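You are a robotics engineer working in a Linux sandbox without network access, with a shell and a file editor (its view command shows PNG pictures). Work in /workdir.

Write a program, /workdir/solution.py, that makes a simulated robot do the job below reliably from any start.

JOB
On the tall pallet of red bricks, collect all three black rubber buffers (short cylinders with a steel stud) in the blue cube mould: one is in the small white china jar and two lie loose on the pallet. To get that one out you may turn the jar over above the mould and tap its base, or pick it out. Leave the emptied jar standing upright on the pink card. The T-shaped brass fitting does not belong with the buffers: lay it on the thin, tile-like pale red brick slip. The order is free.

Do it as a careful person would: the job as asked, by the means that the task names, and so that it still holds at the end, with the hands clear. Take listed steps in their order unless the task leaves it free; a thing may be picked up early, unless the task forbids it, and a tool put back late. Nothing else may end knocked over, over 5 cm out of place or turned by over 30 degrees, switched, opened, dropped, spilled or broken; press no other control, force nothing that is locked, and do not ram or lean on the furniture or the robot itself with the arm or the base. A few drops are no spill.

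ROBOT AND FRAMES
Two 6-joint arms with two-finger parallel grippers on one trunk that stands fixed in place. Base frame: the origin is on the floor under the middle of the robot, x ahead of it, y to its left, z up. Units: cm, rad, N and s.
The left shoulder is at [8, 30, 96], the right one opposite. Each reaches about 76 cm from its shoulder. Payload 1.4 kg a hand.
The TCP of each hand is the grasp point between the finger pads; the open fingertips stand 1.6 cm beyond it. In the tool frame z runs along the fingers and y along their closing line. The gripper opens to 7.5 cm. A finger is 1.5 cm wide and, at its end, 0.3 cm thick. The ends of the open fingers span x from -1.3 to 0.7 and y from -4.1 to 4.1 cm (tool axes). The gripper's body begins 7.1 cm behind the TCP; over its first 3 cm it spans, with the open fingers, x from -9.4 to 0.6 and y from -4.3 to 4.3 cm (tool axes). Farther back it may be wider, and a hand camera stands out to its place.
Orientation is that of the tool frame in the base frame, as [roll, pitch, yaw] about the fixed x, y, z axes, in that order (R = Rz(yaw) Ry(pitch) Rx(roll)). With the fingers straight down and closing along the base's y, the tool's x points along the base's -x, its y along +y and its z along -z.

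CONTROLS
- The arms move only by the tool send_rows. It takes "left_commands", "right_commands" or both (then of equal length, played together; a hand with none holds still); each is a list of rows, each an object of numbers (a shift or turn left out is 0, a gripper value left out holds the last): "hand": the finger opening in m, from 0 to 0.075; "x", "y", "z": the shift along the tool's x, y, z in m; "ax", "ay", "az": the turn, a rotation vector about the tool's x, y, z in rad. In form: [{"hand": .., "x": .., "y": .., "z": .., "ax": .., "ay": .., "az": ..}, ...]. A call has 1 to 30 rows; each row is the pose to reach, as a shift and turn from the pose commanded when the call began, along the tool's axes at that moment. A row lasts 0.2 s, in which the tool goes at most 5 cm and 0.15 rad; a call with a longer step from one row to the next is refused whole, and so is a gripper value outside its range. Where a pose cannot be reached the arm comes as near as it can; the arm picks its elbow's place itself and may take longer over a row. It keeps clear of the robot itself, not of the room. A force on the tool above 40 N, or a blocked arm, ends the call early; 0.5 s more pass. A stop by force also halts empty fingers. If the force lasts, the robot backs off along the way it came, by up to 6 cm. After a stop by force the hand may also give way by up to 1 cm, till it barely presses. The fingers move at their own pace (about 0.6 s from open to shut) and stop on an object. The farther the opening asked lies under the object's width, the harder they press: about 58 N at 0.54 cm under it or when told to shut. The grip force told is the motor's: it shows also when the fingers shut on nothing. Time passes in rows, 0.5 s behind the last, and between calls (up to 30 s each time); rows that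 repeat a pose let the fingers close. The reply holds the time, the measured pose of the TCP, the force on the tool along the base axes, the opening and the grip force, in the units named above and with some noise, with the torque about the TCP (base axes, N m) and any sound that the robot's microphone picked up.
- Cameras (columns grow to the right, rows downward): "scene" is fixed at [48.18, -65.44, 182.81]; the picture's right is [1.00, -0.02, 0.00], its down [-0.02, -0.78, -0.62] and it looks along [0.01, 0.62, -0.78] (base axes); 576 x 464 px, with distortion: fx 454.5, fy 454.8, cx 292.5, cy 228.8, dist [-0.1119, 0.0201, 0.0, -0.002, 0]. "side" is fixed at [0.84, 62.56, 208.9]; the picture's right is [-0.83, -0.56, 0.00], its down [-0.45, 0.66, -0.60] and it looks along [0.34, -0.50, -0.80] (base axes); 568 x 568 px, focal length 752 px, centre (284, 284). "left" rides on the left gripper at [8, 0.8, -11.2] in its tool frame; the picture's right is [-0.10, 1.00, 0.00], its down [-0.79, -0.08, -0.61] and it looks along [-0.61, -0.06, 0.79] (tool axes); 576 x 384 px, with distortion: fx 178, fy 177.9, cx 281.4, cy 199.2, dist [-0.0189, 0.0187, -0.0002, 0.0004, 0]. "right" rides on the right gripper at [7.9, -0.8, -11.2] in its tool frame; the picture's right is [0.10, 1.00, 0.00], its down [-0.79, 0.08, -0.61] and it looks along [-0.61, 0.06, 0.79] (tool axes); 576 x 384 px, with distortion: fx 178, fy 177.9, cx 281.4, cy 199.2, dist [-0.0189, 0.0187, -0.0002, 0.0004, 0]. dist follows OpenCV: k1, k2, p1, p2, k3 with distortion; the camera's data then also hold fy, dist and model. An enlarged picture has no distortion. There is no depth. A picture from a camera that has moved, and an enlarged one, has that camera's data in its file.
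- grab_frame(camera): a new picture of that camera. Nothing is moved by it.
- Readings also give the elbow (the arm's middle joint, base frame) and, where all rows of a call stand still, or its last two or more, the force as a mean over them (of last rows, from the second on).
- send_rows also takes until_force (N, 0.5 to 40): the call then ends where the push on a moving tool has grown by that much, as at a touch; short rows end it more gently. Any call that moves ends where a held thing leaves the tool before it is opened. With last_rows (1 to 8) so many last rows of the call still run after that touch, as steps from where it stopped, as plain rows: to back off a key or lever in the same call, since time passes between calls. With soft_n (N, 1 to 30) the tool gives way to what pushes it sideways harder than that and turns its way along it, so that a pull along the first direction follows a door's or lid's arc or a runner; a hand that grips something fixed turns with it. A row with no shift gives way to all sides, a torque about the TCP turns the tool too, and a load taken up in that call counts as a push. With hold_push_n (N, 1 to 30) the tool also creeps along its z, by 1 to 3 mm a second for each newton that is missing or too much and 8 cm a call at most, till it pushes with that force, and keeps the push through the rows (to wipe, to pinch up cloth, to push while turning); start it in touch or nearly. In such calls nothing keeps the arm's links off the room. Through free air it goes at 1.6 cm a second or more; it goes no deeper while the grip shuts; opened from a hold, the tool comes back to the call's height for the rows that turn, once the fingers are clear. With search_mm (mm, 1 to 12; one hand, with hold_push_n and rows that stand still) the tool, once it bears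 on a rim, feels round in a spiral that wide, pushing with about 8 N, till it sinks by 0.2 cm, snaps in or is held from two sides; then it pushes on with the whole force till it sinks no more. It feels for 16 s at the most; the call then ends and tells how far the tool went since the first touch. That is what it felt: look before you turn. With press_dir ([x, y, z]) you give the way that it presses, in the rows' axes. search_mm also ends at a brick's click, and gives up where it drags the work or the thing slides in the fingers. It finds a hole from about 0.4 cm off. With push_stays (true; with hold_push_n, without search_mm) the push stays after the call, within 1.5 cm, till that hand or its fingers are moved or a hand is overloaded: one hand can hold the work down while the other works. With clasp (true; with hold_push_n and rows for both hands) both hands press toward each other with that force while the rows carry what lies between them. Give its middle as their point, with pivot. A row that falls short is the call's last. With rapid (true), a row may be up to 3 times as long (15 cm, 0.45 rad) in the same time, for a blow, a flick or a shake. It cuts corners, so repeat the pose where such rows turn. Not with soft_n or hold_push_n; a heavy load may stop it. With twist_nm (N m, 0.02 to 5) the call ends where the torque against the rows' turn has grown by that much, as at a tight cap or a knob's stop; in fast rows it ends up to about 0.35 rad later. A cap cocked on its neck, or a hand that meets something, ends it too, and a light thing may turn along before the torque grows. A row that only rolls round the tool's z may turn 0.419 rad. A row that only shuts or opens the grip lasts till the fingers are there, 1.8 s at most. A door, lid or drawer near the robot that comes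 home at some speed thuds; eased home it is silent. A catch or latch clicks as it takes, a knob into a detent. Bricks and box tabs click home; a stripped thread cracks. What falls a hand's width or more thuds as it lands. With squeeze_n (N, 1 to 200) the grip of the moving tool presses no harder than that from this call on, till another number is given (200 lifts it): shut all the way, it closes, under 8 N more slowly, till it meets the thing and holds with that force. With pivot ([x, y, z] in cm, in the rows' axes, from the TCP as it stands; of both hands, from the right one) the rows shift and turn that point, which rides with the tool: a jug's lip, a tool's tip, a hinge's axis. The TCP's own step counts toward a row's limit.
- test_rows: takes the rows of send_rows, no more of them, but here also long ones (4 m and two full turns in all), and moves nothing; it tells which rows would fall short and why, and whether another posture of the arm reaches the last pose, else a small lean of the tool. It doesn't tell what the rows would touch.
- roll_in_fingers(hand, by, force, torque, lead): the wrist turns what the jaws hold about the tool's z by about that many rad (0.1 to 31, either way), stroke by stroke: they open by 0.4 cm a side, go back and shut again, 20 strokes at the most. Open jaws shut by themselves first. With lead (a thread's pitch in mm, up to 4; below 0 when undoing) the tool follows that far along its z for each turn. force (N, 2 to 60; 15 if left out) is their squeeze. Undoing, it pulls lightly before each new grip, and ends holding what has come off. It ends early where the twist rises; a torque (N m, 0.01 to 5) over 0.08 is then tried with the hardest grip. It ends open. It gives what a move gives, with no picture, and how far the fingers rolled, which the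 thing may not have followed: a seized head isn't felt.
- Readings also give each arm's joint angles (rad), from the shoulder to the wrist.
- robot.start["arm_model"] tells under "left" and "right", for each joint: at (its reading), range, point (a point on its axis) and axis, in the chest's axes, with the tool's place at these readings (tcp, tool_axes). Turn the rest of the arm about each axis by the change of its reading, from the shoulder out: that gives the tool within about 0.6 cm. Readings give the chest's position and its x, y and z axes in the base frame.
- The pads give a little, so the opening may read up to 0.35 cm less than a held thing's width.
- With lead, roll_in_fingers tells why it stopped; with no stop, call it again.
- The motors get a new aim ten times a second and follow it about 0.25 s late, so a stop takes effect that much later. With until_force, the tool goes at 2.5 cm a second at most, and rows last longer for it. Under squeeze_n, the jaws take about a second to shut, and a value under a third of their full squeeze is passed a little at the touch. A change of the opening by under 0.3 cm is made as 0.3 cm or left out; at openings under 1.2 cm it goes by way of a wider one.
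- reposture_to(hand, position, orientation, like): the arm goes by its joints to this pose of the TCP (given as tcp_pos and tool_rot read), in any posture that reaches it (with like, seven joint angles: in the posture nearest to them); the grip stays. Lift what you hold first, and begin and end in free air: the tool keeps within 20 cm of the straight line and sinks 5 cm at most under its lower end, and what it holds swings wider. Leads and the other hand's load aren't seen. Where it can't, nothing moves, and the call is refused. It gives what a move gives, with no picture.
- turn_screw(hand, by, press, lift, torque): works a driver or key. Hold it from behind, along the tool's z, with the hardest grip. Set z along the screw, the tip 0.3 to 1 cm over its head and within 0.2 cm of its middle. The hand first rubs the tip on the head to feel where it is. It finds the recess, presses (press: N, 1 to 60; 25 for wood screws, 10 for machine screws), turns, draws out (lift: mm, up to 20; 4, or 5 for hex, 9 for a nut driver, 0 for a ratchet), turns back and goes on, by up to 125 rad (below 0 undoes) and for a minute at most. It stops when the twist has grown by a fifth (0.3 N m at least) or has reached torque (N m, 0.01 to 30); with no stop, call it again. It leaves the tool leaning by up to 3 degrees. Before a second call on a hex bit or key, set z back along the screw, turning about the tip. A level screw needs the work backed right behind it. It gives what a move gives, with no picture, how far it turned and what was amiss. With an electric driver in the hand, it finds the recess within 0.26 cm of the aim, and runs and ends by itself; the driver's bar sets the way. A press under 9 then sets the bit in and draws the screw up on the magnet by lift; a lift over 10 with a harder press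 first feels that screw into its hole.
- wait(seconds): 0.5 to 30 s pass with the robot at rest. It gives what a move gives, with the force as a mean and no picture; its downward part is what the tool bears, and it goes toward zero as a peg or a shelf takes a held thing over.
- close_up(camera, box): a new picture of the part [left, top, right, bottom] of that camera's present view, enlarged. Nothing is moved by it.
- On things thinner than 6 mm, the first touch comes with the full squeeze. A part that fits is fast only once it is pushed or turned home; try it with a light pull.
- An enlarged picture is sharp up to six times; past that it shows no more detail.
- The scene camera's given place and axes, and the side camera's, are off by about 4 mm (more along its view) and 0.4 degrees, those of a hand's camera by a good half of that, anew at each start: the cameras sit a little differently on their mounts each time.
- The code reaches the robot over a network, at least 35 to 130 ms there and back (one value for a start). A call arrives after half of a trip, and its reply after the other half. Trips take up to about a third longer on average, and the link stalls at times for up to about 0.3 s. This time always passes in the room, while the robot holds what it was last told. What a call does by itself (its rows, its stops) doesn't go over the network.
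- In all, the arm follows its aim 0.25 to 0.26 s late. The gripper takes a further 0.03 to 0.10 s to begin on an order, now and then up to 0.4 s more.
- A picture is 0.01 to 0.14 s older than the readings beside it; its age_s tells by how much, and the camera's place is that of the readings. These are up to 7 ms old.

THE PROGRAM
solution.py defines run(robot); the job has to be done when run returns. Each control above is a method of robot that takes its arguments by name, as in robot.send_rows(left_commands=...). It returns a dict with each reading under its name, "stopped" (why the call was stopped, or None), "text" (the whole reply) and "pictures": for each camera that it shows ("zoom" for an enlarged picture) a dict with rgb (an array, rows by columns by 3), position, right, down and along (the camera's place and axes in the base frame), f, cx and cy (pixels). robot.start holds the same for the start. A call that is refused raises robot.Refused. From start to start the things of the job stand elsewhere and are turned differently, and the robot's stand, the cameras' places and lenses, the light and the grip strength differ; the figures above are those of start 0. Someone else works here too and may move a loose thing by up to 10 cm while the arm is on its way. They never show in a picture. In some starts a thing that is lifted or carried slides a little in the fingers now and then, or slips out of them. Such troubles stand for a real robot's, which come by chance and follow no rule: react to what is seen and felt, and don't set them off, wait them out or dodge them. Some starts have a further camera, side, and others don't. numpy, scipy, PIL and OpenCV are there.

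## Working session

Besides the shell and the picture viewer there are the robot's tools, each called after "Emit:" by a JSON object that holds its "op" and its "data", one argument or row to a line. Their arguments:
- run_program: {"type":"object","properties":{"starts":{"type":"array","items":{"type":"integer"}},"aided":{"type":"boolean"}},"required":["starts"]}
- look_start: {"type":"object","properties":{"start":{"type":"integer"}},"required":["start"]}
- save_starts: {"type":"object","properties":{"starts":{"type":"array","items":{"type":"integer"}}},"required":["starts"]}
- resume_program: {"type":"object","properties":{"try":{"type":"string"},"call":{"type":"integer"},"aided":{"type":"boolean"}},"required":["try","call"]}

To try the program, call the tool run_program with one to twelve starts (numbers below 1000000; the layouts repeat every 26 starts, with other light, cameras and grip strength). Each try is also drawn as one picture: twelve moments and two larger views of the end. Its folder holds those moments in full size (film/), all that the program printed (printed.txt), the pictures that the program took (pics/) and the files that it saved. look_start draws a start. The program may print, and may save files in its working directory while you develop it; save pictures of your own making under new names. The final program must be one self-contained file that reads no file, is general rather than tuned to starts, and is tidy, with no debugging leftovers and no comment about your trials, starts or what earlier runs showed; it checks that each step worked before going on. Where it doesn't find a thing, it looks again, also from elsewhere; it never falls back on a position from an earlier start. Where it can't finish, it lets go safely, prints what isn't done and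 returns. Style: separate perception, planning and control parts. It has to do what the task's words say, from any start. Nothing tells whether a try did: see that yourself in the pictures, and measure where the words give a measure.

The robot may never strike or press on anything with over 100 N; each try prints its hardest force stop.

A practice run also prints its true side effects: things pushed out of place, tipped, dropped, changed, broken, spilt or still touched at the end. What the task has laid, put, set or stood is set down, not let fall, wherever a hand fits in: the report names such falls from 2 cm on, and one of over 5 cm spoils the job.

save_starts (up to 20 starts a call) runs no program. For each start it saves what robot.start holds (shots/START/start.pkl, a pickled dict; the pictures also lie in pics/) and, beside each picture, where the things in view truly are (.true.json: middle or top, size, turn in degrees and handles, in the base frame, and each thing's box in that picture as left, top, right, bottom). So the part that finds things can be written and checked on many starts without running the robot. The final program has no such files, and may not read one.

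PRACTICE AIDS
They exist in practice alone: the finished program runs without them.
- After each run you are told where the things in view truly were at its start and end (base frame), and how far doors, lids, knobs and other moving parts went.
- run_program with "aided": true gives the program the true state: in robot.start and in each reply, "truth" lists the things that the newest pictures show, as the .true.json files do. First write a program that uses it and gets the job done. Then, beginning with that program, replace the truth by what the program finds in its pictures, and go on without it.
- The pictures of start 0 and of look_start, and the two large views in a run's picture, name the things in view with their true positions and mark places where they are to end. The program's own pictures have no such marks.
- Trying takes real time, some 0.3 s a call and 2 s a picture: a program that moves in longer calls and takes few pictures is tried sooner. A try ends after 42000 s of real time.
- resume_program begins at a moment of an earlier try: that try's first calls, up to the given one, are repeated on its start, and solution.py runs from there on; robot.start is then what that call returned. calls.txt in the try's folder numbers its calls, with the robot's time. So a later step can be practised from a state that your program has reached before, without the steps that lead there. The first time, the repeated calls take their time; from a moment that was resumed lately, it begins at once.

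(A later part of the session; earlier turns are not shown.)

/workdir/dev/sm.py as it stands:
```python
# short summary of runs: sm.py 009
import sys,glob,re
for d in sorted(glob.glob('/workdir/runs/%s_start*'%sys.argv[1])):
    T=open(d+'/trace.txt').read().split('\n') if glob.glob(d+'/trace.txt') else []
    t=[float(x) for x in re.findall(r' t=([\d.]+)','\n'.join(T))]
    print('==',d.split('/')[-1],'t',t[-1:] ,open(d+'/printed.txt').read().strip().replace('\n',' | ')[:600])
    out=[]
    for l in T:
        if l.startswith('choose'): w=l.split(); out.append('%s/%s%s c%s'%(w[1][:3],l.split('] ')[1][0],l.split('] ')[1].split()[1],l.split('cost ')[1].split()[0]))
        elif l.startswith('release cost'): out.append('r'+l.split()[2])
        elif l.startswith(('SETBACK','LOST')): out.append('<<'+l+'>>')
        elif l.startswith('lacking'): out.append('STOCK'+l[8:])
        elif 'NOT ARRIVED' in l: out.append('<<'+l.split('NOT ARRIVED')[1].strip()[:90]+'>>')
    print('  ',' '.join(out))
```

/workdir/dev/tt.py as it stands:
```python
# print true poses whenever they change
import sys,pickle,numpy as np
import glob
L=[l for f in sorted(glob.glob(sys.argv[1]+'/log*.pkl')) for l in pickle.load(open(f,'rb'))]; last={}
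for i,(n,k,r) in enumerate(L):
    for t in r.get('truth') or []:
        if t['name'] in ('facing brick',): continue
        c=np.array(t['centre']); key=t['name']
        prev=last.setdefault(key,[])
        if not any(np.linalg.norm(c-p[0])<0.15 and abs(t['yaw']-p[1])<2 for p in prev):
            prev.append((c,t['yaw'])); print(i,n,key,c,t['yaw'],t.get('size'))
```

Emit:
{"op": "run_program", "data": {
  "starts": [148,149,150,151,152,153,154,155,130,131,132,133],
  "aided": true
}}

```text
start 148: the program ran to its end; ended at 364 s after 135 calls; force stops 0; side effects: none; picture: runs/026_start148/film.png
truly, at the start (base frame, cm): rubber buffer middle [46.8, -19.5, 97.7], turned 96.0 degrees; empty cube mould middle [44.9, 0.2, 99.9], turned 6.0 degrees; rubber buffer middle [38.9, 18.5, 96.9], turned -115.0 degrees; rubber buffer middle [59.9, 20.8, 96.9], turned 84.0 degrees; sugar bowl middle [46.8, -19.5, 97.7], turned 96.0 degrees; index card middle [50.5, -35.1, 94.6], turned -85.0 degrees; brass tee middle [41.7, 9.5, 95.5], turned -80.0 degrees; brick slip middle [65.8, -9.0, 106.6], turned 158.0 degrees; facing brick middle [63.8, 6.4, 100.0], turned -174.0 degrees; facing brick middle [66.8, -26.5, 100.1], turned -174.0 degrees; facing brick middle [67.5, -33.0, 100.0], turned -174.0 degrees; facing brick middle [66.4, -19.9, 100.1], turned -174.0 degrees; facing brick middle [64.1, -0.2, 100.0], turned -174.0 degrees; facing brick middle [65.5, -13.3, 100.1], turned -174.0 degrees; facing brick middle [68.5, -39.6, 100.1], turned -174.0 degrees; facing brick middle [67.1, -25.9, 108.5], turned -172.0 degrees
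truly, at the end (base frame, cm): rubber buffer middle [47.5, 2.0, 97.7], turned 77.0 degrees; empty cube mould middle [44.9, 0.2, 99.9], turned 6.0 degrees; rubber buffer middle [42.3, 2.1, 97.3], turned 66.0 degrees; sugar bowl middle [50.2, -35.0, 98.0], turned 99.0 degrees; index card middle [50.5, -35.1, 94.6], turned -85.0 degrees; brass tee middle [63.5, -7.3, 108.5], turned 10.0 degrees; brick slip middle [65.8, -9.0, 106.6], turned 158.0 degrees; facing brick middle [67.1, -25.9, 108.5], turned -172.0 degrees; facing brick middle [66.8, -26.5, 100.1], turned -174.0 degrees; facing brick middle [67.5, -33.0, 100.0], turned -174.0 degrees; facing brick middle [66.4, -19.9, 100.1], turned -174.0 degrees; facing brick middle [68.5, -39.6, 100.1], turned -174.0 degrees; facing brick middle [65.5, -13.3, 100.1], turned -174.0 degrees; facing brick middle [68.9, -46.1, 100.1], turned -174.0 degrees
Done.

start 149: the program ran to its end; ended at 357 s after 135 calls; force stops 0; side effects: none; picture: runs/026_start149/film.png
truly, at the start (base frame, cm): rubber buffer middle [53.3, -11.8, 97.7], turned 94.0 degrees; empty cube mould middle [51.7, 3.1, 99.9], turned 94.0 degrees; rubber buffer middle [49.6, 25.0, 96.9], turned 94.0 degrees; rubber buffer middle [57.9, 23.2, 96.9], turned 94.0 degrees; sugar bowl middle [53.3, -11.8, 97.7], turned 94.0 degrees; index card middle [54.3, -24.7, 94.6], turned 94.0 degrees; brass tee middle [50.6, 16.1, 95.5], turned 94.0 degrees; brick slip middle [72.6, -1.8, 106.6], turned 156.0 degrees; facing brick middle [73.7, -25.8, 100.0], turned -176.0 degrees
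truly, at the end (base frame, cm): rubber buffer middle [54.2, 6.1, 97.7], turned 86.0 degrees; empty cube mould middle [51.8, 3.2, 99.9], turned 94.0 degrees; rubber buffer middle [55.1, 0.5, 97.7], turned 89.0 degrees; rubber buffer middle [50.0, 3.0, 97.3], turned 102.0 degrees; sugar bowl middle [54.2, -24.6, 98.0], turned 74.0 degrees; index card middle [54.3, -24.7, 94.6], turned 94.0 degrees; brass tee middle [67.4, 0.2, 108.5], turned 81.0 degrees; brick slip middle [72.6, -1.8, 106.6], turned 156.0 degrees
Done.

start 150: the program ran to its end; ended at 439 s after 144 calls; force stops 0; side effects: none; picture: runs/026_start150/film.png
truly, at the start (base frame, cm): rubber buffer middle [42.4, -10.1, 97.7], turned 91.0 degrees; empty cube mould middle [41.6, 4.9, 99.9], turned 91.0 degrees; rubber buffer middle [38.3, 25.2, 96.9], turned -131.0 degrees; rubber buffer middle [47.1, 22.8, 96.9], turned 180.0 degrees; sugar bowl middle [42.4, -10.1, 97.7], turned 91.0 degrees; index card middle [41.2, -26.4, 94.6], turned 80.0 degrees; brass tee middle [42.9, 14.8, 95.5], turned 41.0 degrees; brick slip middle [62.2, -1.2, 106.6], turned 153.0 degrees; facing brick middle [61.5, 14.4, 100.0], turned -179.0 degrees; facing brick middle [61.3, 7.7, 100.0], turned -179.0 degrees; facing brick middle [62.6, -45.1, 100.1], turned -179.0 degrees; facing brick middle [62.2, -38.4, 100.1], turned -179.0 degrees; facing brick middle [62.7, -51.6, 100.1], turned -179.0 degrees; facing brick middle [62.4, -31.9, 100.1], turned -179.0 degrees; facing brick middle [62.9, -58.3, 100.1], turned -179.0 degrees; facing brick middle [61.8, 1.2, 100.1], turned -179.0 degrees
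truly, at the end (base frame, cm): rubber buffer middle [44.3, 8.0, 97.7], turned 71.0 degrees; empty cube mould middle [41.6, 6.4, 99.9], turned 93.0 degrees; rubber buffer middle [41.6, 4.1, 97.7], turned -121.0 degrees; rubber buffer middle [39.5, 8.2, 97.7], turned 162.0 degrees; sugar bowl middle [41.0, -26.4, 98.0], turned 68.0 degrees; index card middle [41.2, -26.4, 94.6], turned 80.0 degrees; brass tee middle [59.5, -0.3, 108.5], turned 59.0 degrees; brick slip middle [62.2, -1.2, 106.6], turned 153.0 degrees; facing brick middle [62.4, -31.9, 100.1], turned -179.0 degrees; facing brick middle [62.2, -38.4, 100.1], turned -179.0 degrees; facing brick middle [62.1, -18.2, 108.5], turned -177.0 degrees; facing brick middle [62.0, -25.2, 100.0], turned -179.0 degrees; facing brick middle [62.6, -45.1, 100.1], turned -179.0 degrees; facing brick middle [61.8, -18.7, 100.1], turned -179.0 degrees; facing brick middle [62.7, -51.6, 100.1], turned -179.0 degrees; facing brick middle [61.9, -12.1, 100.1], turned -179.0 degrees
pick: the arm did not get there
transfer: the buffer is not in its place
Done.

start 151: the program ran to its end; ended at 420 s after 145 calls; force stops 0; side effects: none; picture: runs/026_start151/film.png
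truly, at the start (base frame, cm): rubber buffer middle [47.3, -6.9, 97.7], turned 90.0 degrees; empty cube mould middle [46.3, 12.9, 99.9], turned -1.0 degrees; rubber buffer middle [50.5, 29.8, 96.9], turned 24.0 degrees; rubber buffer middle [66.2, 31.0, 96.9], turned -170.0 degrees; sugar bowl middle [47.3, -6.9, 97.7], turned 90.0 degrees; index card middle [46.3, -31.8, 94.6], turned -7.0 degrees; brass tee middle [43.3, 23.8, 95.5], turned 172.0 degrees; brick slip middle [67.3, 1.5, 106.6], turned 151.0 degrees; facing brick middle [66.4, -22.6, 100.0], turned 179.0 degrees; facing brick middle [66.7, -29.2, 100.1], turned 179.0 degrees; facing brick middle [66.4, -16.0, 100.1], turned 179.0 degrees; facing brick middle [66.3, -35.8, 100.1], turned 179.0 degrees; facing brick middle [67.0, 17.0, 100.0], turned 180.0 degrees; facing brick middle [66.7, -9.4, 100.1], turned 180.0 degrees; facing brick middle [66.6, 10.4, 100.0], turned 180.0 degrees; facing brick middle [66.5, -42.4, 100.1], turned 179.0 degrees
truly, at the end (base frame, cm): rubber buffer middle [49.1, 10.7, 97.7], turned 133.0 degrees; empty cube mould middle [46.4, 12.8, 99.9], turned -1.0 degrees; rubber buffer middle [49.2, 15.3, 97.7], turned 35.0 degrees; rubber buffer middle [44.7, 13.1, 97.7], turned -175.0 degrees; sugar bowl middle [46.3, -31.9, 98.0], turned 50.0 degrees; index card middle [46.3, -31.8, 94.6], turned -7.0 degrees; brass tee middle [66.0, 1.1, 108.5], turned 176.0 degrees; brick slip middle [67.3, 1.5, 106.6], turned 151.0 degrees; facing brick middle [66.3, -35.8, 100.1], turned 179.0 degrees; facing brick middle [66.7, -29.2, 100.1], turned 179.0 degrees; facing brick middle [66.5, -42.4, 100.1], turned 179.0 degrees; facing brick middle [66.4, -22.6, 100.0], turned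 179.0 degrees; facing brick middle [66.7, -15.5, 108.5], turned -179.0 degrees; facing brick middle [66.3, -49.0, 100.1], turned 179.0 degrees; facing brick middle [67.0, 17.0, 100.0], turned 180.0 degrees; facing brick middle [66.4, -16.0, 100.1], turned 179.0 degrees
pick: it has been moved
transfer: the tee is not in its place
Done.

start 152: the program ran to its end; ended at 351 s after 135 calls; force stops 0; side effects: none; picture: runs/026_start152/film.png
truly, at the start (base frame, cm): rubber buffer middle [51.5, -4.5, 97.7], turned 86.0 degrees; empty cube mould middle [52.1, 10.5, 99.9], turned 86.0 degrees; rubber buffer middle [49.9, 35.7, 96.9], turned -167.0 degrees; rubber buffer middle [59.1, 34.5, 96.9], turned -91.0 degrees; sugar bowl middle [51.5, -4.5, 97.7], turned 86.0 degrees; index card middle [48.5, -18.4, 94.6], turned -88.0 degrees; brass tee middle [56.4, 22.0, 95.5], turned 129.0 degrees; brick slip middle [72.0, 2.4, 106.6], turned 148.0 degrees; facing brick middle [68.5, -34.7, 100.1], turned 176.0 degrees; facing brick middle [69.3, -28.2, 100.1], turned 175.0 degrees; facing brick middle [68.2, -41.3, 100.1], turned 175.0 degrees; facing brick middle [69.5, -21.5, 100.0], turned 176.0 degrees; facing brick middle [67.6, -47.9, 100.1], turned 176.0 degrees; facing brick middle [69.9, -15.0, 100.1], turned 175.0 degrees
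truly, at the end (base frame, cm): rubber buffer middle [54.3, 7.5, 97.7], turned 109.0 degrees; empty cube mould middle [52.1, 10.5, 99.9], turned 86.0 degrees; rubber buffer middle [54.8, 12.6, 97.7], turned -161.0 degrees; rubber buffer middle [50.4, 10.8, 97.7], turned -100.0 degrees; sugar bowl middle [48.4, -18.4, 98.0], turned 58.0 degrees; index card middle [48.5, -18.4, 94.6], turned -88.0 degrees; brass tee middle [69.9, 2.4, 108.5], turned -166.0 degrees; brick slip middle [72.0, 2.4, 106.6], turned 148.0 degrees; facing brick middle [68.5, -34.7, 100.1], turned 176.0 degrees; facing brick middle [68.2, -41.3, 100.1], turned 175.0 degrees; facing brick middle [69.3, -28.2, 100.1], turned 175.0 degrees; facing brick middle [67.6, -47.9, 100.1], turned 176.0 degrees; facing brick middle [69.5, -21.5, 100.0], turned 176.0 degrees; facing brick middle [67.3, -54.5, 100.1], turned 176.0 degrees; facing brick middle [70.3, -14.5, 108.5], turned 177.0 degrees
Done.

start 153: the program ran to its end; ended at 384 s after 153 calls; force stops 0; side effects: none; picture: runs/026_start153/film.png
truly, at the start (base frame, cm): rubber buffer middle [52.1, -14.5, 97.7], turned 89.0 degrees; empty cube mould middle [51.9, 0.5, 99.9], turned 89.0 degrees; rubber buffer middle [55.3, 25.0, 96.9], turned -111.0 degrees; rubber buffer middle [69.3, 24.6, 96.9], turned 138.0 degrees; sugar bowl middle [52.1, -14.5, 97.7], turned 89.0 degrees; index card middle [50.7, -30.3, 94.6], turned 131.0 degrees; brass tee middle [48.4, 16.4, 95.5], turned -163.0 degrees; brick slip middle [72.3, -6.4, 106.6], turned 151.0 degrees; facing brick middle [71.0, -30.5, 100.0], turned 179.0 degrees; facing brick middle [71.1, -24.0, 100.1], turned 179.0 degrees; facing brick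 middle [71.2, -37.1, 100.1], turned 179.0 degrees; facing brick middle [70.7, -43.7, 100.1], turned 179.0 degrees; facing brick middle [71.5, -17.3, 100.1], turned 179.0 degrees
truly, at the end (base frame, cm): rubber buffer middle [54.2, 3.0, 97.7], turned 75.0 degrees; empty cube mould middle [51.9, 0.5, 99.9], turned 89.0 degrees; rubber buffer middle [54.6, -2.1, 97.7], turned -143.0 degrees; rubber buffer middle [49.8, -0.1, 97.3], turned 89.0 degrees; sugar bowl middle [50.5, -30.3, 98.0], turned 49.0 degrees; index card middle [50.7, -30.3, 94.6], turned 131.0 degrees; brass tee middle [68.3, -4.2, 108.5], turned -109.0 degrees; brick slip middle [72.3, -6.4, 106.6], turned 151.0 degrees; facing brick middle [71.4, -23.4, 108.5], turned -179.0 degrees; facing brick middle [71.0, -30.5, 100.0], turned 179.0 degrees; facing brick middle [71.2, -37.1, 100.1], turned 179.0 degrees; facing brick middle [70.7, -43.7, 100.1], turned 179.0 degrees; facing brick middle [71.1, -24.0, 100.1], turned 179.0 degrees
place: it is off its site
Done.

start 154: the program ran to its end; ended at 359 s after 134 calls; force stops 0; side effects: none; picture: runs/026_start154/film.png
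truly, at the start (base frame, cm): rubber buffer middle [66.3, -9.6, 97.7], turned 130.0 degrees; empty cube mould middle [56.2, 1.5, 99.9], turned 130.0 degrees; rubber buffer middle [41.6, 18.0, 96.9], turned 130.0 degrees; rubber buffer middle [49.4, 21.3, 96.9], turned 130.0 degrees; sugar bowl middle [66.3, -9.6, 97.7], turned 130.0 degrees; index card middle [74.7, -19.5, 94.6], turned 130.0 degrees; brass tee middle [47.7, 11.3, 95.5], turned 130.0 degrees; brick slip middle [76.1, 9.8, 106.6], turned -168.0 degrees; facing brick middle [65.7, 21.4, 100.0], turned -140.0 degrees; facing brick middle [69.7, 16.1, 100.0], turned -140.0 degrees
truly, at the end (base frame, cm): rubber buffer middle [59.3, 1.2, 97.7], turned 140.0 degrees; empty cube mould middle [56.2, 1.5, 99.9], turned 130.0 degrees; rubber buffer middle [56.2, -2.1, 97.7], turned 83.0 degrees; rubber buffer middle [54.6, 3.0, 97.3], turned 48.0 degrees; sugar bowl middle [74.4, -19.4, 98.0], turned 124.0 degrees; index card middle [74.7, -19.5, 94.6], turned 130.0 degrees; brass tee middle [72.0, 7.3, 108.5], turned -155.0 degrees; brick slip middle [76.1, 9.8, 106.6], turned -168.0 degrees; facing brick middle [65.7, 21.4, 100.0], turned -140.0 degrees; facing brick middle [69.7, 16.1, 100.0], turned -140.0 degrees
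place: the arm was stopped on its way
Done.

start 155: the program ran to its end; ended at 386 s after 146 calls; force stops 0; side effects: none; picture: runs/026_start155/film.png
truly, at the start (base frame, cm): rubber buffer middle [51.2, -1.4, 97.7], turned 87.0 degrees; empty cube mould middle [51.4, 12.3, 99.9], turned 91.0 degrees; rubber buffer middle [54.0, 37.8, 96.9], turned 170.0 degrees; rubber buffer middle [69.6, 36.0, 96.9], turned 179.0 degrees; sugar bowl middle [51.2, -1.4, 97.7], turned 87.0 degrees; index card middle [50.6, -23.7, 94.6], turned -83.0 degrees; brass tee middle [52.3, 26.9, 95.5], turned -117.0 degrees; brick slip middle [71.6, 5.8, 106.6], turned 148.0 degrees; facing brick middle [68.6, -31.3, 100.1], turned 176.0 degrees; facing brick middle [68.5, -38.0, 100.1], turned 176.0 degrees; facing brick middle [69.3, -24.8, 100.1], turned 176.0 degrees; facing brick middle [68.0, -44.5, 100.1], turned 176.0 degrees; facing brick middle [69.4, -18.1, 100.0], turned 176.0 degrees; facing brick middle [72.1, 21.4, 100.0], turned 177.0 degrees; facing brick middle [67.7, -51.1, 100.1], turned 177.0 degrees; facing brick middle [69.8, -11.6, 100.1], turned 176.0 degrees
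truly, at the end (base frame, cm): rubber buffer middle [54.1, 9.9, 97.7], turned 125.0 degrees; empty cube mould middle [51.4, 12.3, 99.9], turned 91.0 degrees; rubber buffer middle [53.8, 14.7, 97.7], turned 175.0 degrees; rubber buffer middle [49.0, 12.1, 97.7], turned 165.0 degrees; sugar bowl middle [50.4, -23.6, 98.0], turned 50.0 degrees; index card middle [50.6, -23.7, 94.6], turned -83.0 degrees; brass tee middle [68.6, 7.5, 108.7], turned -101.0 degrees; brick slip middle [71.6, 5.8, 106.6], turned 148.0 degrees; facing brick middle [68.6, -31.3, 100.1], turned 176.0 degrees; facing brick middle [68.5, -38.0, 100.1], turned 176.0 degrees; facing brick middle [68.0, -44.5, 100.1], turned 176.0 degrees; facing brick middle [69.3, -24.8, 100.1], turned 176.0 degrees; facing brick middle [67.7, -51.1, 100.1], turned 177.0 degrees; facing brick middle [69.4, -18.1, 100.0], turned 176.0 degrees
pick: it has been moved
transfer: the buffer is not in its place
Done.

start 130: the program ran to its end; ended at 360 s after 138 calls; force stops 0; side effects: none; picture: runs/026_start130/film.png
truly, at the start (base frame, cm): rubber buffer middle [51.8, -15.0, 97.7], turned 89.0 degrees; empty cube mould middle [50.7, -2.2, 99.9], turned -88.0 degrees; rubber buffer middle [50.0, 21.1, 96.9], turned -165.0 degrees; rubber buffer middle [58.2, 23.4, 96.9], turned -40.0 degrees; sugar bowl middle [51.8, -15.0, 97.7], turned 89.0 degrees; index card middle [51.3, -29.7, 94.6], turned 78.0 degrees; brass tee middle [49.7, 12.6, 95.5], turned 179.0 degrees; brick slip middle [72.1, -7.0, 106.6], turned 150.0 degrees; facing brick middle [70.7, -31.0, 100.0], turned 178.0 degrees; facing brick middle [70.8, -24.5, 100.1], turned 178.0 degrees; facing brick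 middle [70.9, -37.7, 100.1], turned 178.0 degrees; facing brick middle [70.3, -44.2, 100.1], turned 178.0 degrees; facing brick middle [71.2, -17.9, 100.1], turned 179.0 degrees
truly, at the end (base frame, cm): rubber buffer middle [53.0, -0.1, 97.7], turned 81.0 degrees; empty cube mould middle [50.7, -2.2, 99.9], turned -88.0 degrees; rubber buffer middle [53.0, -4.8, 97.7], turned -172.0 degrees; rubber buffer middle [48.1, -2.0, 97.3], turned -121.0 degrees; sugar bowl middle [51.2, -29.6, 98.0], turned 91.0 degrees; index card middle [51.3, -29.7, 94.6], turned 78.0 degrees; brass tee middle [67.0, -6.3, 108.5], turned 174.0 degrees; brick slip middle [72.1, -7.0, 106.6], turned 150.0 degrees; facing brick middle [71.1, -24.0, 108.5], turned -180.0 degrees; facing brick middle [70.7, -31.0, 100.0], turned 178.0 degrees; facing brick middle [70.9, -37.7, 100.1], turned 178.0 degrees; facing brick middle [70.3, -44.2, 100.1], turned 178.0 degrees; facing brick middle [70.8, -24.5, 100.1], turned 178.0 degrees
Done.

start 131: the program ran to its end; ended at 365 s after 146 calls; force stops 0; side effects: none; picture: runs/026_start131/film.png
truly, at the start (base frame, cm): rubber buffer middle [52.1, -16.8, 97.7], turned 86.0 degrees; empty cube mould middle [51.9, -0.6, 99.9], turned -18.0 degrees; rubber buffer middle [59.1, 22.4, 96.9], turned -83.0 degrees; rubber buffer middle [73.0, 19.3, 96.9], turned -92.0 degrees; sugar bowl middle [52.1, -16.8, 97.7], turned 86.0 degrees; index card middle [49.9, -32.0, 94.6], turned 130.0 degrees; brass tee middle [49.9, 11.4, 95.5], turned 166.0 degrees; brick slip middle [72.7, -9.7, 106.6], turned 148.0 degrees; facing brick middle [70.3, -33.7, 100.0], turned 176.0 degrees; facing brick middle [70.7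, -27.2, 100.1], turned 176.0 degrees; facing brick middle [70.1, -40.3, 100.1], turned 176.0 degrees; facing brick middle [71.4, -20.5, 100.1], turned 176.0 degrees; facing brick middle [69.4, -46.8, 100.1], turned 176.0 degrees
truly, at the end (base frame, cm): rubber buffer middle [55.3, 1.0, 97.7], turned 69.0 degrees; empty cube mould middle [51.9, -0.6, 99.9], turned -18.0 degrees; rubber buffer middle [53.8, -4.1, 97.7], turned -117.0 degrees; rubber buffer middle [50.7, -0.2, 97.7], turned -105.0 degrees; sugar bowl middle [49.7, -32.2, 98.0], turned 62.0 degrees; index card middle [49.9, -32.0, 94.6], turned 130.0 degrees; brass tee middle [69.3, -9.0, 108.5], turned -158.0 degrees; brick slip middle [72.7, -9.7, 106.6], turned 148.0 degrees; facing brick middle [71.0, -26.6, 108.5], turned 178.0 degrees; facing brick middle [70.3, -33.7, 100.0], turned 176.0 degrees; facing brick middle [70.1, -40.3, 100.1], turned 176.0 degrees; facing brick middle [69.4, -46.8, 100.1], turned 176.0 degrees; facing brick middle [70.7, -27.2, 100.1], turned 176.0 degrees
Done.

start 132: the program ran to its end; ended at 365 s after 139 calls; force stops 0; side effects: none; picture: runs/026_start132/film.png
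truly, at the start (base frame, cm): rubber buffer middle [51.1, -14.0, 97.7], turned 91.0 degrees; empty cube mould middle [50.3, 0.9, 99.9], turned 91.0 degrees; rubber buffer middle [49.4, 22.9, 96.9], turned 91.0 degrees; rubber buffer middle [57.6, 20.6, 96.9], turned 91.0 degrees; sugar bowl middle [51.1, -14.0, 97.7], turned 91.0 degrees; index card middle [51.3, -27.0, 94.6], turned 91.0 degrees; brass tee middle [49.9, 13.9, 95.5], turned 91.0 degrees; brick slip middle [70.9, -5.2, 106.6], turned 153.0 degrees; facing brick middle [70.6, -29.3, 100.0], turned -179.0 degrees; facing brick middle [70.4, -22.8, 100.1], turned -179.0 degrees; facing brick middle [71.0, -35.9, 100.1], turned -179.0 degrees; facing brick middle [70.8, -42.5, 100.1], turned -179.0 degrees; facing brick middle [70.6, -16.1, 100.1], turned -179.0 degrees
truly, at the end (base frame, cm): rubber buffer middle [52.6, 3.3, 97.7], turned 81.0 degrees; empty cube mould middle [50.3, 1.0, 99.9], turned 91.0 degrees; rubber buffer middle [52.9, -1.5, 97.7], turned 106.0 degrees; rubber buffer middle [48.1, 0.6, 97.3], turned 95.0 degrees; sugar bowl middle [51.2, -27.0, 98.0], turned 61.0 degrees; index card middle [51.3, -27.0, 94.6], turned 91.0 degrees; brass tee middle [66.2, -3.5, 108.5], turned 74.0 degrees; brick slip middle [70.9, -5.2, 106.6], turned 153.0 degrees; facing brick middle [70.7, -22.2, 108.5], turned -177.0 degrees; facing brick middle [70.6, -29.3, 100.0], turned -179.0 degrees; facing brick middle [71.0, -35.9, 100.1], turned -179.0 degrees; facing brick middle [70.4, -22.8, 100.1], turned -179.0 degrees; facing brick middle [70.8, -42.5, 100.1], turned -179.0 degrees
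Done.

start 133: the program ran to its end; ended at 360 s after 132 calls; force stops 0; side effects: none; picture: runs/026_start133/film.png
truly, at the start (base frame, cm): rubber buffer middle [51.0, -16.0, 97.7], turned 89.0 degrees; empty cube mould middle [50.8, -1.0, 99.9], turned 89.0 degrees; rubber buffer middle [50.6, 21.0, 96.9], turned 89.0 degrees; rubber buffer middle [58.7, 18.4, 96.9], turned 89.0 degrees; sugar bowl middle [51.0, -16.0, 97.7], turned 89.0 degrees; index card middle [50.8, -29.0, 94.6], turned 89.0 degrees; brass tee middle [50.8, 12.0, 95.5], turned 89.0 degrees; brick slip middle [71.2, -7.8, 106.6], turned 151.0 degrees; facing brick middle [70.0, -31.9, 100.0], turned 179.0 degrees; facing brick middle [70.1, -25.4, 100.1], turned 179.0 degrees; facing brick middle [70.2, -38.5, 100.1], turned 179.0 degrees; facing brick middle [70.4, -18.7, 100.1], turned 179.0 degrees; facing brick middle [69.7, -45.1, 100.1], turned 179.0 degrees; facing brick middle [70.4, -24.8, 108.5], turned -179.0 degrees
truly, at the end (base frame, cm): rubber buffer middle [53.3, 1.3, 97.7], turned 67.0 degrees; empty cube mould middle [50.7, -1.0, 99.9], turned 89.0 degrees; rubber buffer middle [52.7, -3.6, 97.7], turned 55.0 degrees; rubber buffer middle [48.6, -0.7, 97.3], turned 83.0 degrees; sugar bowl middle [50.6, -29.1, 98.0], turned 58.0 degrees; index card middle [50.8, -29.0, 94.6], turned 89.0 degrees; brass tee middle [66.0, -5.2, 108.5], turned 76.0 degrees; brick slip middle [71.2, -7.8, 106.6], turned 151.0 degrees; facing brick middle [70.4, -24.8, 108.5], turned -179.0 degrees; facing brick middle [70.0, -31.9, 100.0], turned 179.0 degrees; facing brick middle [70.2, -38.5, 100.1], turned 179.0 degrees; facing brick middle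 [69.7, -45.1, 100.1], turned 179.0 degrees; facing brick middle [70.1, -25.4, 100.1], turned 179.0 degrees; facing brick middle [69.9, -51.8, 100.1], turned 179.0 degrees; facing brick middle [70.4, -18.7, 100.1], turned 179.0 degrees
Done.
```

```bash
cd /workdir && python dev/sm.py 026 | cut -c1-420; for s in 150 153 154; do echo "=== $s"; grep -B16 -A3 -m1 "SETBACK" runs/026_start$s/trace.txt | cut -c1-260; done; python dev/tt.py runs/026_start148 | grep buffer | tail -8; python dev/tt.py runs/026_start155 | grep tee | tail -4
```

```text
== 026_start130 t [360.1] Done.
   STOCK[] buf/r0 c4.6 r3.1 r2.9 jar/r0 c1.1 r0.0 r0.0 buf/l0 c4.4 r4.1 r4.1 buf/l0 c5.6 r5.2 r5.1 r5.2 tee/l5 c3.7 r4.0 r3.4 STOCK[]
== 026_start131 t [364.6] Done.
   STOCK[] buf/r1 c5.7 r4.9 r3.8 r3.4 jar/r1 c1.0 r0.0 r0.1 buf/l0 c3.5 r3.0 r3.0 buf/l0 c4.8 r3.8 r3.0 r2.8 tee/l7 c8.0 r5.2 r4.7 STOCK[]
== 026_start132 t [365.3] Done.
   STOCK[] buf/r0 c4.9 r3.2 r3.1 jar/r1 c1.0 r0.0 r0.0 buf/l0 c3.5 r3.9 r3.0 buf/l0 c5.2 r5.1 r5.1 r4.9 r4.9 tee/l1 c3.1 r2.9 r2.4 STOCK[]
== 026_start133 t [360.4] Done.
   STOCK[] buf/r0 c5.2 r3.1 r2.9 jar/r1 c0.9 r0.0 r0.0 buf/l0 c4.2 r4.1 r4.0 buf/l0 c5.3 r5.1 r5.2 tee/l1 c3.6 r3.3 r2.9 STOCK[]
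== 026_start148 t [363.7] Done.
   STOCK[] buf/r0 c4.3 r2.8 r2.6 jar/r0 c2.0 r1.3 r1.0 buf/l1 c5.6 r3.5 r3.2 r3.1 buf/l0 c5.4 r5.2 r5.2 tee/l4 c3.0 r2.8 r2.5 STOCK[]
== 026_start149 t [357.4] Done.
   STOCK[] buf/r0 c6.2 r4.5 r3.9 jar/r1 c1.2 r0.1 r0.1 buf/l0 c3.5 r3.5 r3.3 buf/l0 c5.4 r5.3 r5.2 tee/l1 c3.5 r3.3 r2.7 STOCK[]
== 026_start150 t [438.5] pick: the arm did not get there | transfer: the buffer is not in its place | Done.
   STOCK[] buf/r0 c3.9 r3.3 r3.1 jar/r1 c0.7 r0.0 r0.0 buf/l0 c4.3 r3.9 r3.8 buf/r0 c4.0 <<SETBACK pick the arm did not get there>> <<SETBACK transfer the buffer is not in its place>> buf/r0 c4.0 r3.2 r3.4 tee/l3 c5.2 r0.7 r0.5 STOCK[]
== 026_start151 t [419.8] pick: it has been moved | transfer: the tee is not in its place | Done.
   STOCK[] buf/l1 c5.4 r2.1 r1.8 jar/r1 c0.9 r0.0 r0.0 buf/l0 c4.8 r4.1 r4.0 buf/l0 c1.7 r1.3 r1.1 tee/l0 c2.2 <<SETBACK pick it has been moved>> <<SETBACK transfer the tee is not in its place>> tee/l5 c1.5 r1.2 r0.9 STOCK[]
== 026_start152 t [351.1] Done.
   STOCK[] buf/l1 c6.6 r2.1 r1.6 jar/r1 c1.2 r0.0 r0.0 buf/l0 c4.3 r3.7 r3.2 buf/l0 c1.4 r0.9 r0.9 tee/l5 c3.1 r2.4 r1.9 STOCK[]
== 026_start153 t [383.8] place: it is off its site | Done.
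   STOCK[] buf/r1 c5.6 r2.8 r2.5 jar/r1 c1.0 r0.0 r0.0 buf/l0 c3.7 r3.2 r2.9 buf/l0 c5.6 r5.3 r5.3 r5.2 tee/l0 c3.3 r3.4 r2.7 <<SETBACK place it is off its site>> r3.1 r2.8 STOCK[]
== 026_start154 t [359.1] place: the arm was stopped on its way | Done.
   STOCK[] buf/r1 c15.9 r4.8 r4.4 jar/r0 c2.5 r0.1 r0.3 <<right hand out of reach, approached as far as the arm can: row 1 (row 1: the arm is stretc>> <<SETBACK place the arm was stopped on its way>> buf/l0 c7.1 r6.4 r6.5 buf/l0 c5.5 r5.6 r5.2 tee/l5 c4.1 r4.1 r3.6 STOCK[]
== 026_start155 t [386.3] pick: it has been moved | transfer: the buffer is not in its place | Done.
   STOCK[] buf/l1 c6.1 r1.7 r1.7 jar/r1 c1.2 r0.0 r0.0 buf/l1 c5.4 <<SETBACK pick it has been moved>> <<SETBACK transfer the buffer is not in its place>> buf/l0 c4.2 r4.0 r3.8 buf/l0 c2.2 r1.6 r1.7 tee/l0 c1.7 r1.3 r1.0 STOCK[]
=== 150
at release, off [ 0.07 -0.06 -0.05] 0.63
   send 79 t=216.5 rows 2 l aim-read [ 0.15 -0.23 -0.31  0.19 -0.05  0.13] F [-1.1, 1.4, -0.3] w 2.42 0.1   
   send 80 t=220.5 rows 17 l aim-read [-0.    0.03  0.16 -0.16  0.02 -0.1 ] F [3.3, -2.0, 3.8] w 2.42 0.1   
      miss [ 0.2  -0.06 -0.07  0.08 -0.15 -0.18]
#24 look l tcp [ 40.2   6.6 112.4] err [-0.4  0.5 -0.7  1.   2.9  0.7] sli:0.3/0.95 thi:0.8/0.80 car:0.7/1.00 tee:1.0/0.81 buf:1.0/0.93 mou:0.9/0.98 buf:1.0/0.99 jar:1.0/0.77 *buf:0.5/1.00 [41.28  2.63 95.3 ]
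choose buffer [47.04 23.16 94.5 ] right 0 cost 4.0 [-18.88  58.31   1.44]
   send 83 t=254.0 rows 12 l aim-read [ 0.03  0.03  0.06  0.29 -0.31 -0.09] F [2.9, -0.9, 5.4] w 2.42 0.0   
      miss [-0.25  0.11  0.23  0.25 -0.49  0.37]
   send 84 t=261.1 rows 29 r aim-read [-0.22  1.01 -6.3  -5.23  4.77  0.51] F [-6.1, -12.2, 3.8] w 2.37 0.1   
      miss [ 0.54 -0.86  6.07  5.51 -4.99 -0.93]
   send 85 t=263.3 rows 8 r aim-read [ -1.13   0.8  -10.2   -9.91   8.89   1.42] F [1.3, -0.3, 13.3] w 2.37 0.0   
      miss [ 0.29 -0.41  6.17  6.38 -5.37 -0.17]
   send 86 t=265.8 rows 9 r aim-read [ -0.01  -0.52  -7.35 -11.98   5.96  -0.06] F [3.5, -1.3, 16.8] w 2.37 0.1   
      miss [-0.24  0.74  6.38 11.11 -5.35  0.61]
   send 87 t=268.4 rows 10 r aim-read [  0.92  -1.87  -7.42 -15.03   4.76  -1.48] F [3.2, 1.4, 17.1] w 2.37 0.0   
      miss [-0.09  1.48  6.21 12.16 -5.16  0.52]
SETBACK pick the arm did not get there
SETBACK transfer the buffer is not in its place
choose buffer [47.04 23.16 94.5 ] right 0 cost 4.0 [-18.88  58.31   1.44]
   send 88 t=302.4 rows 17 r aim-read [ 1.8  -0.62  5.39  3.55 -5.03 -1.4 ] F [1.4, 2.4, 4.7] w 2.37 0.0   
=== 153
gripped 4.6
   send 121 t=322.7 rows 12 l aim-read [ 0.17 -0.06  0.15 -0.53 -0.3  -0.02] F [-9.8, -0.8, -6.0] w 4.6 58.2   
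      miss [-0.17  0.07 -0.12  0.17  0.96  0.11]
release cost 3.4 [  5.8    0.09  17.71  29.31 -18.01   0.     0.62   0.01]
   send 122 t=330.4 rows 15 l aim-read [ 0.27 -0.41  0.18 -0.88 -0.85  0.32] F [-6.0, 4.1, -3.0] w 4.6 57.6   
      miss [-0.25  0.05 -0.45  0.31  0.91 -0.35]
held [-0.12 -0.19 -0.11  0.25 16.33  0.87] 4.6
#35 look l tcp [ 63.1  -2.6 114.6] err [-0.4 -0.6  0.8  0.4 -1.5  1. ] *sli:0.7/0.98 thi:0.4/0.56 [ 72.49  -6.73 105.7 ]
release cost 2.7 [ 5.72  0.42 12.3  12.84 -9.53  0.11  0.3   0.88]
   send 125 t=335.0 rows 9 l aim-read [ 0.24 -0.24  0.13 -0.22 -0.72 -0.17] F [-8.8, 5.1, -3.2] w 4.6 58.1   
      miss [-0.05 -0.07  0.49 -0.25 -0.52  0.3 ]
held [  0.05   0.14   0.05   2.92 -14.3   -4.99] 4.6
#36 look l tcp [ 66.   -3.7 111.7] err [-0.3 -0.7  0.7  0.6 -1.6  1. ] *sli:0.4/1.00 [ 72.48  -6.7  105.7 ]
   send 128 t=338.6 rows 13 l aim-read [-0.4   0.15 -2.02  1.81  3.26 -0.13] F [-2.9, 2.1, 0.7] w 4.6 57.7   
      miss [-2.71  1.58 -0.14 -1.99 -4.03 -0.11]
at release, off [-2.67  1.55 -0.29] 4.6
SETBACK place it is off its site
   send 129 t=342.1 rows 14 l aim-read [-0.14 -0.06  1.38 -1.02 -1.65  0.14] F [2.7, -0.4, 0.0] w 4.6 57.4   
      miss [-1.14  0.63 -2.71  0.98  2.83 -0.  ]
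   send 130 t=343.5 rows 4 l aim-read [-0.11  0.13  1.92 -0.98 -2.52 -0.1 ] F [0.3, -0.3, -1.7] w 4.6 58.6   
=== 154
release cost 0.1 [ 0.05 -0.01 -6.74  0.07  0.06  0.    0.1   0.76]
   send 50 t=125.8 rows 5 r aim-read [ 0.23 -0.3  -1.48 -0.7   0.57 -0.76] F [2.9, 2.3, -0.6] w 0.58 32.3   
      miss [-0.01  0.06  1.    0.76 -0.36 -0.01]
held [ 0.46 -0.71 -0.15  2.77 -1.45 -3.95] 0.58
#16 look r tcp [ 73.2 -23.5 105.2] err [-0.3  0.1  0.7 -1.1 -1.3  0. ] thi:0.4/1.00 *car:0.7/0.97 [ 74.5  -19.77  94.5 ]
release cost 0.3 [  0.21   0.1  -12.93   1.48   0.18   0.     0.1    0.78]
   send 53 t=129.4 rows 6 r aim-read [ 0.06 -0.04 -1.76 -0.53  0.82 -0.57] F [-6.4, -1.5, -2.8] w 0.58 32.0   
      miss [ 0.08  0.21  0.52 -0.22 -0.43  0.23]
held [-0.02 -0.03 -0.01  0.39 -0.16 -0.27] 0.58
#17 look r tcp [ 73.7 -23.4 104. ] err [-0.4 -0.3  0.7 -1.1 -1.5 -0.1] thi:0.4/0.90 *car:0.7/0.97 [ 74.44 -19.77  94.5 ]
   send 56 t=131.1 rows 4 r aim-read [-0.19 -0.13 -1.87 -0.66  1.36 -0.07] F [-15.1, -1.8, -6.1] w 0.58 32.5   
      miss [ 0.35  0.27  1.43  0.42 -1.65  0.13]
at release, off [0.37 0.27 1.28] 0.58
   send 57 t=133.4 rows 2 r aim-read [ 0.36  0.06 -0.66 -0.03 -1.38 -0.09] F [0.6, 1.2, -0.2] w 2.99 0.1   right hand out of reach, approached as far as the arm can: row 1 (row 1: the arm is stretched; short by 0.0 cm and 0.122 rad)
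   send 58 t=134.4 rows 9 r aim-read [-1.36 -0.89  4.59  0.91 -6.56 -1.29] F [-3.8, -0.4, 0.0] w 2.99 0.1 NOT ARRIVED  right hand out of reach, approached as far as the arm can: row 1 (row 1: the arm is stretched; short by 3.0 cm and 0.017 rad)
      miss [ 1.11  0.64 -2.94 -0.9   4.71  0.48]
SETBACK place the arm was stopped on its way
   send 59 t=137.3 rows 12 r aim-read [-0.24  0.28  1.13  0.31 -1.12  0.45] F [-5.4, -1.0, -3.4] w 2.99 0.0   
      miss [ 0.21 -0.13 -1.13 -0.09  1.19 -0.66]
   send 60 t=138.3 rows 2 r aim-read [-0.48  0.56  1.98  0.03 -1.98  0.91] F [8.2, 1.4, 0.4] w 2.99 0.0   
101 send_rows rubber buffer [45.5 -1.7 98. ] -165.0 [3.9, 3.9, 4.8]
102 send_rows rubber buffer [45.5 -2.  97.7] -165.0 [3.9, 3.9, 4.8]
120 send_rows rubber buffer [ 59.7  20.9 105.6] 85.0 [3.9, 3.9, 4.8]
121 send_rows rubber buffer [ 42.5   3.3 112.6] 81.0 [3.9, 3.9, 4.8]
125 send_rows rubber buffer [ 44.3   0.9 103.4] 74.0 [3.9, 3.9, 4.8]
129 send_rows rubber buffer [ 45.2   0.8 101.3] 74.0 [3.9, 3.9, 4.8]
130 send_rows rubber buffer [ 44.    1.5 100.5] 73.0 [3.9, 3.9, 4.8]
131 send_rows rubber buffer [42.3  2.1 97.3] 66.0 [3.9, 3.9, 4.8]
161 send_rows brass tee [ 66.    9.2 113.4] -103.0 [4.7, 3.4, 2.1]
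165 send_rows brass tee [ 67.1   8.2 110.2] -101.0 [4.7, 3.4, 2.1]
169 send_rows brass tee [ 68.6   7.5 108.9] -101.0 [4.7, 3.4, 2.1]
170 send_rows brass tee [ 68.6   7.5 108.7] -101.0 [4.7, 3.4, 2.1]
```

```bash
cd /workdir && python dev/tt.py runs/026_start154 | grep "sugar"; python dev/tt.py runs/026_start150 | grep mould; sed -n '/choose jar/,/choose buf/p' runs/026_start154/trace.txt | cut -c1-230 | head -30; ls runs/026_start150/film; sed -n 82,90p runs/026_start150/calls.txt | cut -c1-200; grep -A12 "send 88 " runs/026_start150/trace.txt | cut -c1-230
```

```text
0 start sugar bowl [66.3 -9.6 97.7] 130.0 [8.9, 8.9, 6.5]
59 send_rows sugar bowl [65.7 -9.8 97.7] 147.0 [8.9, 8.9, 6.5]
60 send_rows sugar bowl [ 64.9 -10.4  98. ] 146.0 [8.9, 8.9, 6.5]
61 send_rows sugar bowl [ 65.7 -10.3  99. ] 145.0 [8.9, 8.9, 6.5]
62 send_rows sugar bowl [ 65.9 -10.1 100.4] 146.0 [8.9, 8.9, 6.5]
63 send_rows sugar bowl [ 73.5 -20.1 101.4] 130.0 [8.9, 8.9, 6.5]
67 send_rows sugar bowl [ 74.3 -19.7 100.5] 124.0 [8.9, 8.9, 6.5]
71 send_rows sugar bowl [ 75.  -19.3  99.2] 124.0 [8.9, 8.9, 6.5]
72 send_rows sugar bowl [ 74.4 -19.4  98. ] 124.0 [8.9, 8.9, 6.5]
0 start empty cube mould [41.6  4.9 99.9] 91.0 [11.6, 11.6, 10.8]
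106 send_rows empty cube mould [ 41.    7.1 100.1] 89.0 [11.6, 11.6, 10.8]
107 send_rows empty cube mould [ 41.    7.3 100.3] 89.0 [11.6, 11.6, 10.8]
108 send_rows empty cube mould [ 41.    8.4 101.2] 89.0 [11.6, 11.6, 10.8]
109 send_rows empty cube mould [ 41.1   9.1 101.5] 90.0 [11.6, 11.6, 10.8]
110 send_rows empty cube mould [41.4  7.3 99.9] 93.0 [11.6, 11.6, 10.8]
111 send_rows empty cube mould [41.5  7.1 99.9] 94.0 [11.6, 11.6, 10.8]
143 send_rows empty cube mould [41.7  6.4 99.9] 93.0 [11.6, 11.6, 10.8]
choose jar [66.64 -9.75 94.5 ] right 0 cost 2.5 [-3.76 66.3   0.  ]
   send 35 t=101.6 rows 8 r aim-read [ 0.33 -0.   -0.18  0.08 -0.74  0.29] F [-8.7, -1.9, -3.3] w 3.03 0.0   
      miss [-0.19 -0.19  1.02  0.22 -0.35  0.05]
   send 36 t=102.6 rows 2 r aim-read [ 0.08  0.19 -0.72 -0.5   0.52  0.25] F [1.0, 0.1, 2.3] w 3.03 0.0   
      miss [ 0.06  0.04 -0.01  0.13 -0.55 -0.09]
#13 look r tcp [ 67.2 -13.9 109.9] err [-0.1  0.1  0.8 -0.6 -2.2 -0.3] sli:0.4/0.97 thi:0.3/0.85 *jar:0.7/0.88 car:0.4/0.95 [66.42 -9.72 94.5 ]
refined 2.5 2.3 [-1.11 66.42  0.  ]
   send 39 t=110.8 rows 10 r aim-read [-0.13  0.02  0.85  0.19 -1.17  0.52] F [6.2, 0.9, 1.8] w 3.03 0.0   
      miss [ 0.04  0.01 -0.5  -0.18  0.77 -0.  ]
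#14 look r tcp [ 67.1 -13.3 103.3] err [-0.   0.2  0.7 -0.9 -2.2  0.1] sli:0.1/1.00 thi:0.1/1.00 *jar:1.0/0.82 car:1.0/0.96 [66.43 -9.77 94.5 ]
   send 42 t=112.8 rows 5 r aim-read [-0.04 -0.13 -0.7   0.13  0.54 -0.17] F [1.8, 0.4, 2.1] w 3.03 0.1   
      miss [ 0.06 -0.09  0.53  0.09 -0.68 -0.23]
#15 look r tcp [ 67.1 -13.4 101.5] err [ 0.   0.3  0.8 -0.9 -2.2  0.5] sli:0.1/1.00 thi:0.1/1.00 *jar:1.0/0.96 car:1.0/0.96 [66.44 -9.82 94.5 ]
at grip, off [0.05 0.06 0.63]
   send 45 t=113.9 rows 1 r aim-read [-0.08 -0.16 -0.9   0.06  0.93 -0.17] F [-3.9, 0.0, 1.2] w 3.03 0.0   
      miss [ 0.03  0.03  0.15  0.05 -0.34 -0.  ]
corrected, off [0.03 0.03 0.15]
   send 46 t=115.9 rows 2 r aim-read [-0.12 -0.24 -0.95 -0.29  1.13 -0.21] F [0.1, -0.2, 1.0] w 0.61 41.0   
gripped 0.61
   send 47 t=117.9 rows 4 r aim-read [ 0.66  0.22  1.56  0.56 -2.96  0.06] F [-7.6, -0.8, -3.5] w 0.58 31.6   
      miss [-0.74 -0.24 -2.05 -1.37  3.73  0.17]
   send 48 t=119.2 rows 3 r aim-read [ 0.56  0.32  3.61  1.85 -5.22  0.14] F [-4.2, -2.3, -4.8] w 0.58 32.2   
      miss [-0.24  0.03 -1.   -0.58  1.68 -0.23]
   send 49 t=120.2 rows 2 r aim-read [-0.06 -0.15 -0.06 -0.18  0.06 -0.05] F [3.6, 1.1, -1.2] w 0.58 32.4   
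      miss [ 0.02 -0.02  0.36  0.2  -0.47  0.22]
release cost 0.1 [ 0.05 -0.01 -6.74  0.07  0.06  0.    0.1   0.76]
   send 50 t=125.8 rows 5 r aim-read [ 0.23 -0.3  -1.48 -0.7   0.57 -0.76] F [2.9, 2.3, -0.6] w 0.58 32.3   
      miss [-0.01  0.06  1.    0.76 -0.36 -0.01]
held [ 0.46 -0.71 -0.15  2.77 -1.45 -3.95] 0.58
#16 look r tcp [ 73.2 -23.5 105.2] err [-0.3  0.1  0.7 -1.1 -1.3  0. ] thi:0.4/1.00 *car:0.7/0.97 [ 74.5  -19.77  94.5 ]
00_0s.png
01_11s.png
02_51s.png
03_73s.png
04_87s.png
05_133s.png
06_181s.png
07_220s.png
08_268s.png
09_342s.png
10_403s.png
11_439s.png
82 220.8 s close_up
83 254.0 s send_rows
84 261.1 s send_rows
85 263.3 s send_rows
86 265.8 s send_rows
87 268.4 s send_rows
88 302.4 s send_rows
89 305.3 s send_rows
90 307.7 s send_rows
   send 88 t=302.4 rows 17 r aim-read [ 1.8  -0.62  5.39  3.55 -5.03 -1.4 ] F [1.4, 2.4, 4.7] w 2.37 0.0   
      miss [-0.68 -0.28 -7.92 -7.64  5.84  0.13]
   send 89 t=305.3 rows 11 r aim-read [ 1.93 -0.62 10.37  9.99 -9.29 -1.62] F [-4.7, -5.4, -2.4] w 2.37 0.1   
      miss [-0.5  -0.79 -6.46 -7.58  5.29 -0.84]
   send 90 t=307.7 rows 9 r aim-read [-0.35 -0.04  0.89  0.81 -0.22  0.41] F [3.2, 7.4, 1.1] w 2.37 0.1   
      miss [ 0.48 -0.06  0.16  0.07 -0.62 -0.19]
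#25 look r tcp [ 47.3  23.1 106.2] err [ 0.6 -0.4 -2.6 -1.1  4.5 -1. ] *buf:0.7/0.85 [47.01 23.12 94.5 ]
refined 3.9 0.6 [-18.84  58.18   1.29]
   send 93 t=316.9 rows 11 r aim-read [-0.35  0.16 -1.2  -1.02  1.16  0.23] F [-7.4, -9.9, -3.8] w 2.37 0.0   
      miss [ 0.   -0.12  0.74  0.87 -0.13 -0.14]
#26 look r tcp [ 46.4  21.9 103. ] err [ 0.1 -0.8 -2.3 -1.3  4.3 -0.7] tee:0.3/0.58 *buf:1.0/0.82 [46.95 22.91 94.5 ]
   send 96 t=319.1 rows 6 r aim-read [-0.58  0.23 -1.   -0.82  1.05  0.21] F [0.8, 3.1, 2.1] w 2.37 0.1   
      miss [ 0.13 -0.09 -0.19 -0.23  0.06  0.04]
```

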